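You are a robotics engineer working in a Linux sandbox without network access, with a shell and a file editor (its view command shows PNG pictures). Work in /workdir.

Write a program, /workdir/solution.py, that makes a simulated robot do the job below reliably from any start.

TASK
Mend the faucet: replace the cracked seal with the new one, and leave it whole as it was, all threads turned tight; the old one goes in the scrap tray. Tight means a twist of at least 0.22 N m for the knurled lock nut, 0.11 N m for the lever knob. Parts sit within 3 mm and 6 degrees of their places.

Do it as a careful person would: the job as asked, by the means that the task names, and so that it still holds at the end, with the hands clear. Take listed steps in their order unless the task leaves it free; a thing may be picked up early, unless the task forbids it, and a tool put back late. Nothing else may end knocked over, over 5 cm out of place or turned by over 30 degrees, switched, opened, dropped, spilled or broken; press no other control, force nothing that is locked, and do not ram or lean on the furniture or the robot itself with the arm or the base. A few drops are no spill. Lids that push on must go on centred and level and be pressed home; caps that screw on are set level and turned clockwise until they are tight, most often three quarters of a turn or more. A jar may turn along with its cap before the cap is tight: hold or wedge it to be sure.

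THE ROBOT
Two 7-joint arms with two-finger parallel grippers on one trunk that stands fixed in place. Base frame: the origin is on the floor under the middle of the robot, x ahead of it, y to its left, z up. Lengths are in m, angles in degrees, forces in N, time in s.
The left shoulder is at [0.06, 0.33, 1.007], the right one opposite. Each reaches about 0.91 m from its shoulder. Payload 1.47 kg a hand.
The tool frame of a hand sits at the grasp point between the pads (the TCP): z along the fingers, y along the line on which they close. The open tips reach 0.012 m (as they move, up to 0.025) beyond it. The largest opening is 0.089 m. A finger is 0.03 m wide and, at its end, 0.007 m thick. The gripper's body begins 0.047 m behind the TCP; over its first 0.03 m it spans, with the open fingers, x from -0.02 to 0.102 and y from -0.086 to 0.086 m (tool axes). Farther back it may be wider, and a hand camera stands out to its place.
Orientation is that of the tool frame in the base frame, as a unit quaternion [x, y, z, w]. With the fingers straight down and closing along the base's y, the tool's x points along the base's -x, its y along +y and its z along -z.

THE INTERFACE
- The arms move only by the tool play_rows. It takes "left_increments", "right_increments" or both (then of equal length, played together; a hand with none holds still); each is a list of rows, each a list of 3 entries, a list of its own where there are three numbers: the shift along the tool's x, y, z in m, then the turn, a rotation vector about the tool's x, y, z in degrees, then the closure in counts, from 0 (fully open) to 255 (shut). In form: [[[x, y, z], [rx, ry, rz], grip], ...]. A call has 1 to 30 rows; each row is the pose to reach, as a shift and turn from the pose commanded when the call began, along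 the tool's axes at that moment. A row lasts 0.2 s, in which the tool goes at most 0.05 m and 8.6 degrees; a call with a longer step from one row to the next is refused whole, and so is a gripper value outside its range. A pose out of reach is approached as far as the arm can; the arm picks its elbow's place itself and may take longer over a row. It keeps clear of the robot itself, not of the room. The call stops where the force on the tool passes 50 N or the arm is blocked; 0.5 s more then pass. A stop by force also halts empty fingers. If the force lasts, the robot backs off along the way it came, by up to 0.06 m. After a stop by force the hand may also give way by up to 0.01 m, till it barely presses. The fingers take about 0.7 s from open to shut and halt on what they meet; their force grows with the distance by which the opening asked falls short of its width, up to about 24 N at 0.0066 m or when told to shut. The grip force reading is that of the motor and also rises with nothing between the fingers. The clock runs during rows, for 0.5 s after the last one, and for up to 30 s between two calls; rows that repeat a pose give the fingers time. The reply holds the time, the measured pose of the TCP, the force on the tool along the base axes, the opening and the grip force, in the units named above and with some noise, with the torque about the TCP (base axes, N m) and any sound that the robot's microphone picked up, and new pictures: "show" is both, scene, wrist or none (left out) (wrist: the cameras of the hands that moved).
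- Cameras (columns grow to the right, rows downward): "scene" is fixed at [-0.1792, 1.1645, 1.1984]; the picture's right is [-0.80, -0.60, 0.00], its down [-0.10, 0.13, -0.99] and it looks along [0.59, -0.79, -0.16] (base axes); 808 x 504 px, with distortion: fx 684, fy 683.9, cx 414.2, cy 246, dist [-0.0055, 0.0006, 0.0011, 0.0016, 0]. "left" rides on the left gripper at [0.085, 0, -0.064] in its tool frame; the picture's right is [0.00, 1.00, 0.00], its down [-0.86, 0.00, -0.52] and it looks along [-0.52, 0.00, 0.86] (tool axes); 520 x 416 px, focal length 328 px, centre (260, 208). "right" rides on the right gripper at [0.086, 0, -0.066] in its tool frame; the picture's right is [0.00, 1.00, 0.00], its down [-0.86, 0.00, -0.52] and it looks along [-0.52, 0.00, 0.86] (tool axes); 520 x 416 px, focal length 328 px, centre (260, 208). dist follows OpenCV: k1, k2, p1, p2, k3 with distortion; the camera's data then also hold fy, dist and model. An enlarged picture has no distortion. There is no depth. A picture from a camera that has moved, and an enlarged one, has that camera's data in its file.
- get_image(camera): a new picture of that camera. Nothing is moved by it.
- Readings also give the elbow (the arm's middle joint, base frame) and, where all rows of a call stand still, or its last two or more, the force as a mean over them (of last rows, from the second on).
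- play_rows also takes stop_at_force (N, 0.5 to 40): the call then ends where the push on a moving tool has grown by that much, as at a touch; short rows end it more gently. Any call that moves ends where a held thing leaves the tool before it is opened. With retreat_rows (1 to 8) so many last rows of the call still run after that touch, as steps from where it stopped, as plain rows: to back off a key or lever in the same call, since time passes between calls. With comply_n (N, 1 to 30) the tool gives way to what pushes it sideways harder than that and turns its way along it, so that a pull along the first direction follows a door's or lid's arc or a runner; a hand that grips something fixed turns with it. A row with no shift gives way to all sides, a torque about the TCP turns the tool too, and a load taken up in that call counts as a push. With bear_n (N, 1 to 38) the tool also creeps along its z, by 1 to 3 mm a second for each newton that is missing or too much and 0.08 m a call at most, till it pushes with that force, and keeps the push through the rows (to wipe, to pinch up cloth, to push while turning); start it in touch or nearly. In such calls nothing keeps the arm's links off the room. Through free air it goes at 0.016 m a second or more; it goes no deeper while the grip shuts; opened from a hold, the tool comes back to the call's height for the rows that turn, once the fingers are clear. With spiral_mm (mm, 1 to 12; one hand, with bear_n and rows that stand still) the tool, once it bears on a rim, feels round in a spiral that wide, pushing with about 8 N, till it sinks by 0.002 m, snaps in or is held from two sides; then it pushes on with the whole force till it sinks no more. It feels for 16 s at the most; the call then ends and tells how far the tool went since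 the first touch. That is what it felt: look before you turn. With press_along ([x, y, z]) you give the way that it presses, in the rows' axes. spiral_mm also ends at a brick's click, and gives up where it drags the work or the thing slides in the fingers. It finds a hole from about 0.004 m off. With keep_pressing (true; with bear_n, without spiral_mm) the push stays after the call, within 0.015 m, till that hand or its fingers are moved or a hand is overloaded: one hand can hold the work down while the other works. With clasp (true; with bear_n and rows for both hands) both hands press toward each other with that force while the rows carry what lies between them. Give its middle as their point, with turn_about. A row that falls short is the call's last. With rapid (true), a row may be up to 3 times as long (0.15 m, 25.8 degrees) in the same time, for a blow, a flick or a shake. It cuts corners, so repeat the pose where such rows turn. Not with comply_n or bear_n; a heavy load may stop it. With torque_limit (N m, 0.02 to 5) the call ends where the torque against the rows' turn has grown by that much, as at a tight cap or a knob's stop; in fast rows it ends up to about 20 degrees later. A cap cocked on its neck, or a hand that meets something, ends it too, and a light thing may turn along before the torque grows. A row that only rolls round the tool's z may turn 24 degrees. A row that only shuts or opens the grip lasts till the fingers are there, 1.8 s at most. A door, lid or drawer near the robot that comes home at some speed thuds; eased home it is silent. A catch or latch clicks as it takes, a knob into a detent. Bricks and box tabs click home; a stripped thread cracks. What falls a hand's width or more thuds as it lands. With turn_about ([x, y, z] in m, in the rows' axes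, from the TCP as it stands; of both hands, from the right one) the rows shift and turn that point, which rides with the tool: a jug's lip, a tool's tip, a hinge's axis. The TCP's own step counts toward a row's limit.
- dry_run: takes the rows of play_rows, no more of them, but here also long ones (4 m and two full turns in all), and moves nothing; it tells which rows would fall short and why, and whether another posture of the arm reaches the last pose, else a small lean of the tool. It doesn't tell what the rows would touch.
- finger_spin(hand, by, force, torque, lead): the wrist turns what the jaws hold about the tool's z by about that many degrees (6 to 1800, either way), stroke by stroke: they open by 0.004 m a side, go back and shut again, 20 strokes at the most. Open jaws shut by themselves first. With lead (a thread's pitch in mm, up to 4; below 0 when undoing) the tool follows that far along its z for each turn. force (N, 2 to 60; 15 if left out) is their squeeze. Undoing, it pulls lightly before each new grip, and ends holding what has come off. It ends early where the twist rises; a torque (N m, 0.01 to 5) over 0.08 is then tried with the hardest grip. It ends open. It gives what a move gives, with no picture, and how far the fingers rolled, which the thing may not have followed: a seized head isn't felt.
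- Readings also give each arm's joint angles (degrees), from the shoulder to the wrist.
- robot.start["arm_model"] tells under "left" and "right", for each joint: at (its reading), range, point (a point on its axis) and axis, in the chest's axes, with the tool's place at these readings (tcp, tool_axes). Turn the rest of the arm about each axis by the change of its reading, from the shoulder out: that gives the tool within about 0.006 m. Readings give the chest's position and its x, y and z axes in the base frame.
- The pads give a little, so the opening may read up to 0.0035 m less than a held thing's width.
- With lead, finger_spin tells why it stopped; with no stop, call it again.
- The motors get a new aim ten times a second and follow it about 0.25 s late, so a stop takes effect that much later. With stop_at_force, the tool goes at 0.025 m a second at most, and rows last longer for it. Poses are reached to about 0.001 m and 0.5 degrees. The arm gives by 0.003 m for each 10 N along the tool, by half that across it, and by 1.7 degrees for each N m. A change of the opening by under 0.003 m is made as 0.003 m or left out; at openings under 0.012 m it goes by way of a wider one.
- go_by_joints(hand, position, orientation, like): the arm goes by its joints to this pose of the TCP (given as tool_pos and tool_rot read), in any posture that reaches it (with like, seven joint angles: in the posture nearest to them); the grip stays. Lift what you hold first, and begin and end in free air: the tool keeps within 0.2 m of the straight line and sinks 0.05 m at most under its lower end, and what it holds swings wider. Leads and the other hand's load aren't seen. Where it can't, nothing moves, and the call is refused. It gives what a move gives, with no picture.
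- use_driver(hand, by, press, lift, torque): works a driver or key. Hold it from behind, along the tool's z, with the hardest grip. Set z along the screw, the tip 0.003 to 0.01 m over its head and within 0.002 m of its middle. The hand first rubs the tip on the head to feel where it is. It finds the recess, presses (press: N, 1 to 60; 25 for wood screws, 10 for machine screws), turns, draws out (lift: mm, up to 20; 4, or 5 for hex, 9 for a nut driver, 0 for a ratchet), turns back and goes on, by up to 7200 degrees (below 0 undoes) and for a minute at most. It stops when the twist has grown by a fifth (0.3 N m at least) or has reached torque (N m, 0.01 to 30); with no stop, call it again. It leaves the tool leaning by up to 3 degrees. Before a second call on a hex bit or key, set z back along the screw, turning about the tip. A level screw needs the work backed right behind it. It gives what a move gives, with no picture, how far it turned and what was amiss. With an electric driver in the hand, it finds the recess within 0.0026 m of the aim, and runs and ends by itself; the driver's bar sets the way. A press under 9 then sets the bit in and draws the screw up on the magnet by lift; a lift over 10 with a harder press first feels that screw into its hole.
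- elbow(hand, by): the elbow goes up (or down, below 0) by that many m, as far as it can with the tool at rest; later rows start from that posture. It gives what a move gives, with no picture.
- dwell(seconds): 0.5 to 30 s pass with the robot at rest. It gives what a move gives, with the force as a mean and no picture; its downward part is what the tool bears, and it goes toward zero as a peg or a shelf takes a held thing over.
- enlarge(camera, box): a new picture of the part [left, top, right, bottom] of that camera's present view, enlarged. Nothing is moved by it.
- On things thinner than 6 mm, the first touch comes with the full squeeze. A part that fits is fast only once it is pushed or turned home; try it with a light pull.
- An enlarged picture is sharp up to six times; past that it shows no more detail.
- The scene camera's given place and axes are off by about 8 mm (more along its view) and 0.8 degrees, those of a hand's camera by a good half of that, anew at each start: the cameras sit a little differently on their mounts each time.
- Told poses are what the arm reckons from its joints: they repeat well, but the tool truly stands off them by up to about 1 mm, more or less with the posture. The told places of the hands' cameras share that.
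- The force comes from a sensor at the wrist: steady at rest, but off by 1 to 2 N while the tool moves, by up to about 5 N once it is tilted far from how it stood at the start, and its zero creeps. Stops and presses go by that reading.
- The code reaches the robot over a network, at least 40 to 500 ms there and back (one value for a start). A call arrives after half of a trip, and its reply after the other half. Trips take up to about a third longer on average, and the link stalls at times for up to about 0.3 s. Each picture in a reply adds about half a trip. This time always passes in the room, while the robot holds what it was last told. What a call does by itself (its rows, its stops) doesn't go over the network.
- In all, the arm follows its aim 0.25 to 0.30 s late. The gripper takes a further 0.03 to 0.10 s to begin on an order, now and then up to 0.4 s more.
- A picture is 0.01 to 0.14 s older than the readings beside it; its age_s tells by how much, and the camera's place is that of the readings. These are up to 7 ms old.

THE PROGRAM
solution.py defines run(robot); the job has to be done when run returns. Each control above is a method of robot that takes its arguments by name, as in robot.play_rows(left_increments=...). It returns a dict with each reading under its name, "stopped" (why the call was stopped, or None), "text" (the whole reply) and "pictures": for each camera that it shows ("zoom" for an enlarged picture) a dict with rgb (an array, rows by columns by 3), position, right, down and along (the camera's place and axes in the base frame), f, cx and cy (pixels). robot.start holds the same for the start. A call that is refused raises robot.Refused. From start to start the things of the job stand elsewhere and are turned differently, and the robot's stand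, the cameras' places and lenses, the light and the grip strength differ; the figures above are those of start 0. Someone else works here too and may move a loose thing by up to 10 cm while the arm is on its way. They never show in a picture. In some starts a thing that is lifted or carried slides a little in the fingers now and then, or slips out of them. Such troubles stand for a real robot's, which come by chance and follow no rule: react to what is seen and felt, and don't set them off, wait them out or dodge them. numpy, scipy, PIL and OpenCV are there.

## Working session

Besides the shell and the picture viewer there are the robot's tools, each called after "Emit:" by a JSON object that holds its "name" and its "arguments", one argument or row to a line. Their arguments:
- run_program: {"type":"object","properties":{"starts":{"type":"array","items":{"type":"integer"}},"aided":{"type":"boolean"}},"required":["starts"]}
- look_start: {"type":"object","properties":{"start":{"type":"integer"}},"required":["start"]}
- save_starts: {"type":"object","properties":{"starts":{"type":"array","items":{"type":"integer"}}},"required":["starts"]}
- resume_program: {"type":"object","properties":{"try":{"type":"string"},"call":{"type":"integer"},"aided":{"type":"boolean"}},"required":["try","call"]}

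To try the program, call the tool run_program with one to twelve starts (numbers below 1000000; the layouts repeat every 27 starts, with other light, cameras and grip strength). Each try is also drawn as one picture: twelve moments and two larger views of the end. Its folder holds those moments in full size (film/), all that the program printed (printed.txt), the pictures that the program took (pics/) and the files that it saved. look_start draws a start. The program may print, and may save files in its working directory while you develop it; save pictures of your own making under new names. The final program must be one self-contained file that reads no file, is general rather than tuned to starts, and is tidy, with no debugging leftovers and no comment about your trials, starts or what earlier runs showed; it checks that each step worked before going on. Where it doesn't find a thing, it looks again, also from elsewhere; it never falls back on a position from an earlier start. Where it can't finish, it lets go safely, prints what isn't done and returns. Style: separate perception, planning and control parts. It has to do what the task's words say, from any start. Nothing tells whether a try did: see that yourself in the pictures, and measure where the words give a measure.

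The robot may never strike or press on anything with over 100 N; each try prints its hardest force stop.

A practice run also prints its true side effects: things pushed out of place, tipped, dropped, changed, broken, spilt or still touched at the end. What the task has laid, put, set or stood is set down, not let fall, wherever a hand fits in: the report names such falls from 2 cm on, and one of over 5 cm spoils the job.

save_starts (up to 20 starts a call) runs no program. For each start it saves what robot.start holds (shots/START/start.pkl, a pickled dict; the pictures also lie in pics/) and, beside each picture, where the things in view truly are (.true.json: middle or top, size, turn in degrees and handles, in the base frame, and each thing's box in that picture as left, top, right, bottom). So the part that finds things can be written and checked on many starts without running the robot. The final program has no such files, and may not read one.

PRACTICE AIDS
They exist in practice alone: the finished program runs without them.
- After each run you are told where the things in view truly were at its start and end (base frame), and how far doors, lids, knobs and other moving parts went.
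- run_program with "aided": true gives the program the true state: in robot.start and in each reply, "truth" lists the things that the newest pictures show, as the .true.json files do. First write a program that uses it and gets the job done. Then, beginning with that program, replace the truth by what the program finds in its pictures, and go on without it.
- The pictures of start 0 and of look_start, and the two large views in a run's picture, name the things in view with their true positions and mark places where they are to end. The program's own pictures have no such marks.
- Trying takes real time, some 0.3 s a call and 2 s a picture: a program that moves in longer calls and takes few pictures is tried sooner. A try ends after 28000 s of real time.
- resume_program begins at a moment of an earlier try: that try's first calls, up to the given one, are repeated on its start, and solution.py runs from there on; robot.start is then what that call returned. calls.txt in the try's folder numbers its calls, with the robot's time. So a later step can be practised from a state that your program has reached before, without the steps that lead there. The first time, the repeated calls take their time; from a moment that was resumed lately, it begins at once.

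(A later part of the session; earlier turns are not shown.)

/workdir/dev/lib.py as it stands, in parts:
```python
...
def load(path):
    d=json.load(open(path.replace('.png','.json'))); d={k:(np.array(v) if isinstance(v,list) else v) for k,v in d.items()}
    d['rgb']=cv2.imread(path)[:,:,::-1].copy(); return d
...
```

View /workdir/dev/m.png

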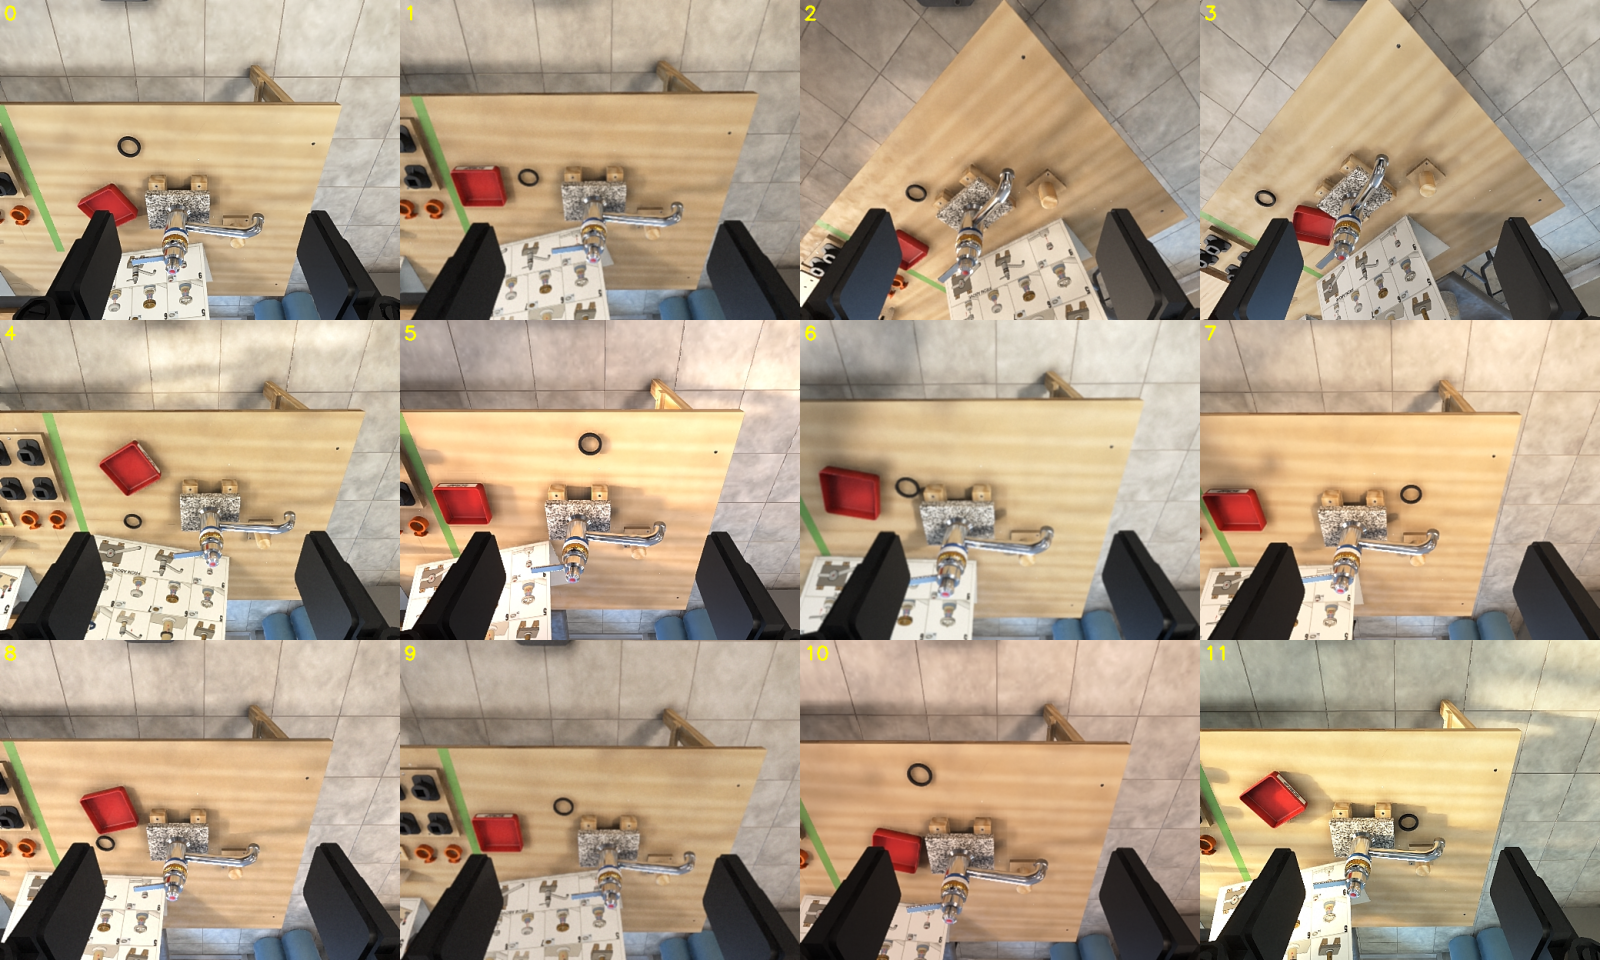

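```bash
cd /workdir; ls; ls dev; wc -l dev/*.py; ls runs | tail -40
```

```text
dev
pics
runs
shots
solution.py
start0
__pycache__
k1.py
kin.py
lib.py
m.png
mont.py
peg.py
side.py
   15 dev/k1.py
   30 dev/kin.py
  133 dev/lib.py
   14 dev/mont.py
   14 dev/peg.py
   20 dev/side.py
  226 total
002_start1
003_start1
004_start6
005_start6
006_start6
007_start6
008_start6
009_start6
010_start6
011_start6
012_start6
013_start6
014_start6
015_start6
016_start6
017_start6
018_start6
019_start6
020_start6
021_start6
022_start6
023_start6
024_start6
025_start6
026_start6
027_start6
028_start6
029_start6
030_start6
031_start6
032_start6
033_start6
034_start6
035_start6
```

```bash
cd /workdir; cat dev/lib.py; cat dev/kin.py; cat solution.py
```

```text
import numpy as np, json, pickle, cv2
from scipy.spatial.transform import Rotation as Rot
np.set_printoptions(precision=4,suppress=True,linewidth=160)
Z=np.array([0,0,1.])
def rz(d): return Rot.from_euler('z',d,degrees=True).as_matrix()
def ry(d): return Rot.from_euler('y',d,degrees=True).as_matrix()
def rx(d): return Rot.from_euler('x',d,degrees=True).as_matrix()
DOWN=np.diag([-1.,1,-1])
def tool(yaw,tilt=0):
    """yaw: azimuth of the tool's x (camera side) when vertical; tilt>0: fingers swing toward the camera side (camera on top)"""
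    return rz(yaw)@np.diag([1.,-1,-1])@ry(tilt)
class Arm:
    def __init__(s,robot,side):
        s.robot=robot; s.side=side; s.grip=0; s.take(robot.start)
    def take(s,r):
        s.r=r
        if s.side+'_tool_pos' in r:
            s.p=np.array(r[s.side+'_tool_pos']); s.R=Rot.from_quat(r[s.side+'_tool_rot']).as_matrix()
            s.F=np.array(r[s.side+'_force']); s.T=np.array(r[s.side+'_torque']); s.w=r[s.side+'_gripper_width']; s.q=np.array(r[s.side+'_joint angles']); s.ff=r[s.side+'_finger_force']
        return r
    def rows(s,rows,**k):
        rows=[[[float(v) for v in a],[float(v) for v in b],int(g)] for a,b,g in rows]
        return s.take(s.robot.play_rows(**{s.side+'_increments':rows},**k))
    def go(s,p=None,R=None,step=0.03,turn=7,hold=0,**k):
        p=s.p if p is None else np.array(p,float); R=s.R if R is None else R
        while True:
            d=s.R.T@(p-s.p); w=Rot.from_matrix(s.R.T@R).as_rotvec(degrees=True)
            n=max(1,int(np.ceil(max(np.linalg.norm(d)/step,np.linalg.norm(w)/turn))))
            m=min(n,30-hold)
            rows=[[d*i/n,w*i/n,s.grip] for i in range(1,m+1)]
            rows+=[rows[-1]]*hold
            r=s.rows(rows,**k)
            if m==n or r['stopped']: return r
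    def goto(s,p=None,R=None,**k):
        p=s.p.copy() if p is None else p; R=s.R.copy() if R is None else R
        r=s.go(p,R,**k)
        if not r['stopped']: r=s.go(p,R)
        return r
    def shift(s,d,step=0.02,hold=0,**k):
        d=s.R.T@np.array(d,float); n=max(1,int(np.ceil(np.linalg.norm(d)/step)))
        rows=[[d*i/n,[0,0,0],s.grip] for i in range(1,n+1)]; rows+=[rows[-1]]*hold
        return s.rows(rows,**k)
    def jaw(s,g,n=1,**k):
        s.grip=int(g); return s.rows([[[0,0,0],[0,0,0],g]]*n,**k)
    def joints(s,p,R,like=None):
        k={} if like is None else dict(like=[float(v) for v in like])
        return s.take(s.robot.go_by_joints(hand=s.side,position=[float(v) for v in p],orientation=[float(v) for v in Rot.from_matrix(R).as_quat()],**k))
    def st(s,tag=''):
        print(tag,'t',s.r.get('t'),'p',s.p,'zax',s.R[:,2].round(3),'F',s.F,'T',s.T,'w',s.w,'ff',s.ff,'stop',s.r['stopped'])
def proj(pic,P):
    d=np.asarray(P,float)-pic['position']; z=d@pic['along']
    return np.stack([pic['cx']+pic['f']*(d@pic['right'])/z,pic['cy']+pic['f']*(d@pic['down'])/z],-1)
def zoom_at(robot,cam,pic,P,half):
    u,v=proj(pic,P); z=(np.array(P)-pic['position'])@pic['along']; h=pic['f']*half/z
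    H,W=pic['rgb'].shape[:2]; w=h*W/H
    b=[max(0,u-w),max(0,v-h),min(W,u+w),min(H,v+h)]
    return robot.enlarge(camera=cam,box=[int(round(x)) for x in b])['pictures']['zoom']
def truth(r): return {t['name']:t for t in r['truth']}
def load(path):
    d=json.load(open(path.replace('.png','.json'))); d={k:(np.array(v) if isinstance(v,list) else v) for k,v in d.items()}
    d['rgb']=cv2.imread(path)[:,:,::-1].copy(); return d
class Kin:
    def __init__(s,m,chest=(0,0,1.007)):
        s.at=np.array(m['at']); s.lim=np.array(m['range']); s.pt=np.array(m['point'])+chest; s.ax=np.array(m['axis']); s.ax/=np.linalg.norm(s.ax,axis=1)[:,None]
        s.tcp=np.array(m['tcp'])+chest; s.Rt=Rot.from_matrix(np.array(m['tool_axes']).T).as_matrix()
    def fk(s,q):
        R=np.eye(3); t=np.zeros(3); P=[];A=[]
        for i in range(7):
            p=R@s.pt[i]+t; a=R@s.ax[i]; P.append(p);A.append(a)
            Ri=cv2.Rodrigues(a*np.radians(q[i]-s.at[i]))[0]
            R=Ri@R; t=Ri@(t-p)+p
        return R@s.tcp+t,R@s.Rt,np.array(P),np.array(A)
    def ik(s,p,R,q,margin=3,it=100):
        q=np.array(q,float)
        for _ in range(it):
            x,X,P,A=s.fk(q); e=np.r_[p-x,0.3*cv2.Rodrigues(R@X.T)[0].ravel()]
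            if np.linalg.norm(e)<2e-4: return q
            J=np.vstack([np.cross(A,x-P).T,0.3*A.T])
            dq=np.degrees(J.T@np.linalg.solve(J@J.T+1e-4*np.eye(6),e)); dq*=min(1,20/np.abs(dq).max())
            q=np.clip(q+dq,s.lim[:,0]+margin,s.lim[:,1]-margin)
        return None
def tip(w): return 0.012+np.sqrt(0.055**2-(w/2-0.0089)**2)-0.04204
def cnt(w): return int(np.clip(round(255*(1-w/0.0888)),0,255))
def turn(A,deg,dz=0,per=20,**k):
    n=int(np.ceil(abs(deg)/per)); return A.rows([[[0,0,dz*i/n],[0,0,deg*i/n],A.grip] for i in range(1,n+1)],**k)
def extra(r):
    return ' | '.join(l for l in r['text'].split('\n') if not l.startswith(('left_','right_','chest','t:')))
def show(r,*names):
    T=truth(r)
    for n in names:
        for k,t in T.items():
            if n in k: print('   TRUE',k,t.get('centre'),'yaw',t.get('yaw'),'tilt',t.get('tilt'),t.get('foot_top_z'))
def yaw_of(R): return np.degrees(np.arctan2(-R[0,1],R[1,1]))+180
def park(L,xy,zbot,w,R=None,openw=None):
    """zbot: how far the part's bottom hangs under the TCP"""
    L.go([L.p[0],L.p[1],max(L.p[2],1.0)])
    L.goto([xy[0],xy[1],1.0],R); L.goto([xy[0],xy[1],0.74+zbot+0.008],R,show='wrist')
    L.shift([0,0,-0.016],step=0.002,stop_at_force=4); L.st('touch'); print('  expected',0.74+zbot)
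    L.jaw(cnt(openw or w+0.012),2); p=L.p.copy()
    r=L.shift([0,0,0.06],show='wrist'); return p,r
def ring_pose(bottom,az,th,w=0.051,lift=0.001):
    R=tool(az,th); t=np.tan(np.radians(max(th,1e-3))); s=np.clip(0.002*(1/t-t),-0.012,0.015)
    return np.array(bottom)+Z*lift-s*(rz(az)@[1,0,0])-R@[-0.015,0,tip(w)],R
SC=pickle.load(open('/workdir/shots/6/start.pkl','rb'))['pictures']['scene']
def unscrew(L,c,zb,grab,w,pitch,nmin,sweep=180):
    """zb: part's bottom; grab: tips above bottom"""
    y0=-sweep/2; L.grip=cnt(w+0.012)
    L.goto(c+Z*1.0,tool(y0)); z=zb+grab+tip(w)
    for k in range(24):
        L.goto(c+Z*z,tool(y0)); L.jaw(255,2)
        dz=pitch*sweep/360; turn(L,-sweep,-dz,per=15); z+=dz
        if k>=nmin:
            z0=L.p[2]; r=L.shift([0,0,0.005],step=0.001,stop_at_force=6); L.st(f'pull {k}'); 
            if not r['stopped']: return z
        L.jaw(cnt(w+0.012),1); turn(L,sweep,per=23)
def lift_off(L,c,zb,grab,w,az=0):
    L.grip=cnt(w+0.012); L.go([*L.p[:2],max(1.0,L.p[2])]); L.goto(c+Z*1.0,tool(az)); z=zb+grab+tip(w); L.goto(c+Z*z,tool(az)); L.jaw(255,3); L.st('grip')
    L.shift([0,0,0.96-zb],step=0.004,stop_at_force=10,show='wrist'); L.st('lift')
def ring_park(L,xy,az,th,w=.051,z=.74):
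    p,R=ring_pose([*xy,z],az,th,w)
    L.go([p[0],p[1],L.p[2]],R); L.goto(p+Z*.008,R); print(L.q)
    L.shift([0,0,-0.016],step=0.002,stop_at_force=3); L.st('touch'); print(p)
    L.jaw(cnt(w+0.012),2); return L.shift([0,0,0.06],show='wrist')
def pick(L,xy,grab,w,az=0):
    L.grip=cnt(w+.014); L.go([*L.p[:2],max(L.p[2],1.0)]); L.go([*xy,1.0],tool(az)); L.goto([*xy,.83],tool(az),show='wrist'); L.goto([*xy,.74+grab+tip(w)],tool(az),stop_at_force=8)
    L.jaw(255,3,show='wrist'); L.st('pick'); L.go([*xy,1.0],tool(az),show='wrist'); L.st('lifted')
def put(L,c,zb,grab,w,name,az=0,f=4):
    z=zb+grab+tip(w); L.go(c+Z*1.0,tool(az)); L.goto(c+Z*.985,tool(az),show='wrist'); L.go(c+Z*(z-.004),tool(az),step=.003,stop_at_force=f,show='wrist'); L.st('put '+name); print('  expect',z); show(L.r,name)
def touch(L,d,dist,f=2,step=.001):
    d=np.array(d,float); r=L.shift(d*dist,step=step,stop_at_force=f); return L.p.copy(),bool(r['stopped'])
def centre(L,dirs,dist=.008,f=2):
    for d in dirs:
        d=np.array(d,float); a,sa=touch(L,d,dist,f); b,sb=touch(L,-d,2*dist,f); L.shift(d*((a-b)@d/2)); print('  centre',sa,sb,'gap',round((a-b)@d,4),L.p)
from lib import *
def rodr(a,t):
    K=np.zeros(a.shape[:-1]+(3,3)); K[...,0,1]=-a[...,2];K[...,0,2]=a[...,1];K[...,1,0]=a[...,2];K[...,1,2]=-a[...,0];K[...,2,0]=-a[...,1];K[...,2,1]=a[...,0]
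    t=t[...,None,None]; return np.eye(3)+np.sin(t)*K+(1-np.cos(t))*K@K
class BK(Kin):
    def fkb(s,q):
        n=len(q); R=np.tile(np.eye(3),(n,1,1)); t=np.zeros((n,3)); P=[];A=[]
        for i in range(7):
            p=R@s.pt[i]+t; a=R@s.ax[i]; P.append(p);A.append(a)
            Ri=rodr(a,np.radians(q[:,i]-s.at[i])); R=Ri@R; t=np.einsum('nij,nj->ni',Ri,t-p)+p
        return R@s.tcp+t,R@s.Rt,np.stack(P,1),np.stack(A,1)
    def ikb(s,p,R,q,it=60,w3=0.02):
        q=q.copy(); W=np.ones(7); W[2]=w3
        for _ in range(it):
            x,X,P,A=s.fkb(q); e=np.c_[p-x,0.3*Rot.from_matrix(R@X.transpose(0,2,1)).as_rotvec()]
            J=np.concatenate([np.cross(A,x[:,None]-P),0.3*A],2).transpose(0,2,1)*W
            dq=np.degrees(np.einsum('nji,nj->ni',J,np.linalg.solve(J@J.transpose(0,2,1)+2e-4*np.eye(6),e[...,None])[...,0]))*W
            q+=dq*np.minimum(1,20/np.abs(dq).max(1,keepdims=True))
        return q,np.linalg.norm(e,axis=1)
if __name__=='__main__':
    d=pickle.load(open('/workdir/shots/0/start.pkl','rb'))
    for side,pos,th in [('left',[.67,.16,.808],65),('left',[.52,.25,.74],65),('right',[.67,.16,.808],65),('right',[.55,.0,.74],65)]:
        K=BK(d['arm_model'][side]); print(side,pos,th)
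        azs=np.arange(-120,121,20); PR=[ring_pose(pos,a,th) for a in azs]
        for j5 in (-90,90):
            q0=np.tile([10,40,0,90,j5,50,-j5],(len(azs),1)).astype(float)
            q,e=K.ikb(np.array([a for a,b in PR]),np.array([b for a,b in PR]),q0)
            P=K.fkb(q)[2]
            for a,qq,ee,pp in zip(azs,q,e,P):
                if ee<1e-3 and qq[5]>0 and qq[4]*j5>0: print('  ',a,qq.round(0),pp[5].round(2))
import sys; sys.path.insert(0,'/workdir/dev')
from lib import *
def run(robot):
    L=Arm(robot,'left'); sc=SC; L.grip=255
    c=np.array([.67,.16,0])
    r=robot.get_image(camera='left'); show(r,'nut','spout')
    if abs(truth(r)['knurled lock nut']['centre'][2]-.892)>.003: return
    L.grip=cnt(.06)
    def curve(name,n,step,lim):
        L.take(robot.dwell(seconds=1)); t0=L.T[2]; y0=yaw_of(L.R); L.jaw(255,3); out=[]
        for k in range(n):
            r=L.rows([[[0,0,0],[0,0,step*i/2],255] for i in (1,2,2)]); a=L.T[2]-t0; L.take(robot.dwell(seconds=.5)); out.append((round(y0-yaw_of(L.R),1),round(a,2),round(L.T[2]-t0,2)))
            if 'heard' in r['text']: print(extra(r))
            if min(a,L.T[2]-t0)>lim: break
        print(name,[tuple(float(v) for v in o) for o in out]); show(robot.get_image(camera='left'),name)
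    curve('nut',14,1.5,.5); L.jaw(cnt(.07),2); L.shift(Z*.1)
    az=truth(robot.get_image(camera='left'))['swivel spout']['yaw']; L.grip=cnt(.036); d=.11
    def sp(a): return c+rz(a)@[-d,0,0]+Z*(.8405+d*.404)
    L.go(sp(az)+Z*.12,tool(az,22)); L.goto(sp(az),tool(az,22),stop_at_force=6); L.jaw(255,3); L.st('on tube')
    for k in range(3):
        a=az+(-70-az)*(k+1)/3; L.go(sp(a),tool(a,22),step=.001,stop_at_force=10); L.st('swivel'); show(robot.get_image(camera='left'),'spout')
    L.jaw(cnt(.04),2); L.shift(Z*.12); show(robot.get_image(camera='left'),'spout','nut')
    pick(L,(.501,.179),.001,.048); put(L,c,.898,.001,.048,'dome'); L.jaw(cnt(.06),2)
    pick(L,(.5,.0285),.003,.039,-90); put(L,c,.912,.003,.039,'faucet lever',-90); L.jaw(cnt(.05),2)
    pick(L,(.5,.1),.003,.027); put(L,c,.936,.003,.027,'knob')
    r=L.take(robot.finger_spin(hand='left',by=1800,lead=1,torque=0.15)); print(r['t'],L.p,extra(r)[:330]); show(robot.get_image(camera='left'),'knob')
    r=L.take(robot.finger_spin(hand='left',by=720,lead=1,torque=0.15)); print(r['t'],L.p,extra(r)[:330]); show(robot.get_image(camera='left'),'knob','faucet lever')
    curve('knob',30,1.5,.7); L.jaw(cnt(.05),2); L.shift(Z*.1,show='both')
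```

View /workdir/start0/pics/000_scene.png

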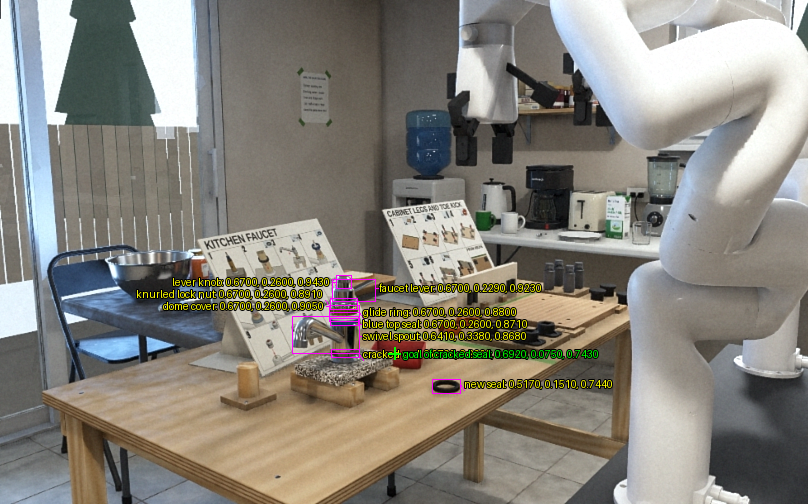

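```bash
cd /workdir; python3 - <<'E'
import pickle,json
d=pickle.load(open('shots/0/start.pkl','rb'))
print(d.keys()); print({k:(v if k!='rgb' else v.shape) for k,v in d['pictures']['left'].items()})
print({k:(v if k!='rgb' else v.shape) for k,v in d['pictures']['scene'].items()})
print(d['text'])
print(json.dumps(json.load(open('shots/0/pics/000_scene.true.json')))[:3500])
E
ls shots/0/pics; ls runs/033_start6 runs/033_start6/pics | head -60; du -sh runs; df -h /workdir | tail -1
```

```text
dict_keys(['stopped', 'text', 't', 'left_tool_pos', 'left_tool_rot', 'left_force', 'left_torque', 'left_gripper_width', 'left_finger_force', 'left_joint angles', 'left_elbow', 'right_tool_pos', 'right_tool_rot', 'right_force', 'right_torque', 'right_gripper_width', 'right_finger_force', 'right_joint angles', 'right_elbow', 'chest position', 'chest axes', 'pictures', 'arm_model'])
{'position': array([0.2521, 0.3167, 1.2394]), 'right': array([-1.2e-03,  1.0e+00,  4.0e-04]), 'down': array([8.557e-01, 8.000e-04, 5.176e-01]), 'along': array([ 0.5176,  0.0009, -0.8557]), 'f': 327.5, 'cx': 260.0, 'cy': 208.0, 'age_s': 0.098, 'rgb': (416, 520, 3)}
{'position': array([-0.1792,  1.1645,  1.1984]), 'right': array([-0.7995, -0.6007,  0.    ]), 'down': array([-0.0952,  0.1266, -0.9874]), 'along': array([ 0.5931, -0.7894, -0.1584]), 'f': 684.0, 'cx': 414.2, 'cy': 246.0, 'fy': 683.9, 'dist': array([-0.0055,  0.0006,  0.0011,  0.0016,  0.    ]), 'model': 'radial', 'age_s': 0.096, 'rgb': (504, 808, 3)}
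t: 0.0
left_tool_pos: [0.3376, 0.3166, 1.1742]
left_tool_rot: [0.0, 1.0, 0.0, 0.0]
left_force: [0.0, 0.0, -0.1]
left_torque: [0.0, 0.01, 0.0]
left_gripper_width: 0.0887
left_finger_force: 0.0
left_joint angles: [56.5, -42.7, -28.3, 111.6, -19.6, 106.5, -150.8]
left_elbow: [-0.01, 0.4809, 1.254]
right_tool_pos: [0.3193, -0.0254, 1.2339]
right_tool_rot: [0.0, 1.0, 0.0, 0.0]
right_force: [0.0, 0.0, 0.0]
right_torque: [0.0, 0.01, 0.0]
right_gripper_width: 0.0887
right_finger_force: 0.1
right_joint angles: [44.8, -6.2, 4.2, 78.7, 0.5, 107.5, -130.8]
right_elbow: [0.0721, -0.3129, 1.3042]
chest position: [-0.0002, -0.0, 1.007]
chest axes: [[1.0, 0.0, 0.0], [0.0, 1.0, 0.0], [0.0, 0.0, 1.0]]
{"time_s": 0.0, "things": [{"name": "new seal", "centre": [0.517, 0.151, 0.744], "size": [0.051, 0.051, 0.009], "yaw": -81.0, "tilt": 0, "foot_top_z": [0.74, 0.749], "box": [432, 379, 460, 393]}, {"name": "swivel spout", "centre": [0.641, 0.338, 0.868], "size": [0.218, 0.051, 0.102], "yaw": -70.0, "tilt": 0, "foot_top_z": [0.817, 0.919], "box": [292, 316, 359, 353]}, {"name": "blue top seal", "centre": [0.67, 0.26, 0.871], "size": [0.051, 0.051, 0.009], "yaw": -90.0, "tilt": 0, "foot_top_z": [0.867, 0.876], "box": [330, 318, 358, 325]}, {"name": "glide ring", "centre": [0.67, 0.26, 0.88], "size": [0.053, 0.053, 0.009], "yaw": -90.0, "tilt": 0, "foot_top_z": [0.876, 0.885], "box": [329, 312, 359, 321]}, {"name": "dome cover", "centre": [0.67, 0.26, 0.905], "size": [0.048, 0.048, 0.014], "yaw": -90.0, "tilt": 0, "foot_top_z": [0.898, 0.912], "box": [330, 298, 357, 309]}, {"name": "faucet lever", "centre": [0.67, 0.229, 0.923], "size": [0.102, 0.039, 0.022], "yaw": -90.0, "tilt": 0, "foot_top_z": [0.912, 0.934], "box": [332, 279, 375, 301]}, {"name": "knurled lock nut", "centre": [0.67, 0.26, 0.891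], "size": [0.05, 0.05, 0.013], "yaw": -90.0, "tilt": 0, "foot_top_z": [0.885, 0.898], "box": [329, 305, 359, 316]}, {"name": "lever knob", "centre": [0.67, 0.26, 0.943], "size": [0.027, 0.027, 0.021], "yaw": -90.0, "tilt": 0, "foot_top_z": [0.932, 0.953], "box": [336, 275, 351, 288]}, {"name": "cracked seal", "centre": [0.67, 0.26, 0.812], "size": [0.051, 0.051, 0.009], "yaw": -90.0, "tilt": 0, "foot_top_z": [0.808, 0.817], "box": [331, 349, 359, 357]}, {"name": "scrap tray", "top": [0.692, 0.075, 0.743], "size": [0.094, 0.094], "yaw": 30.0}]}
000_left.json
000_left.png
000_left.true.json
000_right.json
000_right.png
000_right.true.json
000_scene.json
000_scene.png
000_scene.true.json
runs/033_start6:
calls.txt
film
film.png
pics
printed.txt
solution.py

runs/033_start6/pics:
379_left.json
379_left.png
381_left.json
381_left.png
388_left.json
388_left.png
389_left.json
389_left.png
394_left.json
394_left.png
398_left.json
398_left.png
399_left.json
399_left.png
401_left.json
401_left.png
403_left.json
403_left.png
404_left.json
404_left.png
407_left.json
407_left.png
412_left.json
412_left.png
413_left.json
413_left.png
415_left.json
415_left.png
417_left.json
417_left.png
418_zoom.json
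418_zoom.png
421_left.json
421_left.png
423_left.json
423_left.png
426_left.json
426_left.png
428_left.json
428_left.png
431_left.json
431_left.png
433_left.json
433_left.png
436_left.json
436_left.png
437_zoom.json
437_zoom.png
334M	runs
/dev/vda        252G  1.8G   80G   3% /
```

```bash
cd /workdir; cat dev/mont.py; ls runs/035_start6/pics/*.png runs/033_start6/pics/*.png | tr '\n' ' '; python3 dev/mont.py dev/m.png 3 520 $(ls runs/035_start6/pics/*left.png | head -24 | awk 'NR%2==1')
```

```text
import sys, cv2, numpy as np
def mont(files, out, cols=3, w=None, labels=True):
    ims=[cv2.imread(f) if isinstance(f,str) else f for f in files]
    if w is None: w=max(i.shape[1] for i in ims)
    ims=[cv2.resize(i,(w,int(i.shape[0]*w/i.shape[1])),interpolation=cv2.INTER_AREA if w<i.shape[1] else cv2.INTER_CUBIC) for i in ims]
    h=max(i.shape[0] for i in ims)
    rows=(len(ims)+cols-1)//cols
    M=np.zeros((rows*h,cols*w,3),np.uint8)
    for k,i in enumerate(ims):
        if labels and isinstance(files[k],str): cv2.putText(i,files[k][-34:],(3,14),0,0.45,(0,255,255),1)
        M[(k//cols)*h:(k//cols)*h+i.shape[0],(k%cols)*w:(k%cols+1)*w]=i
    cv2.imwrite(out,M)
if __name__=='__main__':
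    mont(sys.argv[4:],sys.argv[1],int(sys.argv[2]),int(sys.argv[3]))
runs/033_start6/pics/379_left.png runs/033_start6/pics/381_left.png runs/033_start6/pics/388_left.png runs/033_start6/pics/389_left.png runs/033_start6/pics/394_left.png runs/033_start6/pics/398_left.png runs/033_start6/pics/399_left.png runs/033_start6/pics/401_left.png runs/033_start6/pics/403_left.png runs/033_start6/pics/404_left.png runs/033_start6/pics/407_left.png runs/033_start6/pics/412_left.png runs/033_start6/pics/413_left.png runs/033_start6/pics/415_left.png runs/033_start6/pics/417_left.png runs/033_start6/pics/418_zoom.png runs/033_start6/pics/421_left.png runs/033_start6/pics/423_left.png runs/033_start6/pics/426_left.png runs/033_start6/pics/428_left.png runs/033_start6/pics/431_left.png runs/033_start6/pics/433_left.png runs/033_start6/pics/436_left.png runs/033_start6/pics/437_zoom.png runs/035_start6/pics/437_left.png runs/035_start6/pics/448_left.png runs/035_start6/pics/451_left.png runs/035_start6/pics/457_left.png runs/035_start6/pics/459_left.png runs/035_start6/pics/461_left.png runs/035_start6/pics/464_left.png runs/035_start6/pics/468_left.png runs/035_start6/pics/472_left.png runs/035_start6/pics/473_left.png runs/035_start6/pics/475_left.png runs/035_start6/pics/477_left.png runs/035_start6/pics/481_left.png runs/035_start6/pics/485_left.png runs/035_start6/pics/486_left.png runs/035_start6/pics/488_left.png runs/035_start6/pics/490_left.png runs/035_start6/pics/495_left.png runs/035_start6/pics/499_left.png runs/035_start6/pics/500_left.png runs/035_start6/pics/502_left.png runs/035_start6/pics/504_left.png runs/035_start6/pics/507_left.png runs/035_start6/pics/509_left.png runs/035_start6/pics/574_left.png runs/035_start6/pics/576_left.png runs/035_start6/pics/576_scene.png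 
```

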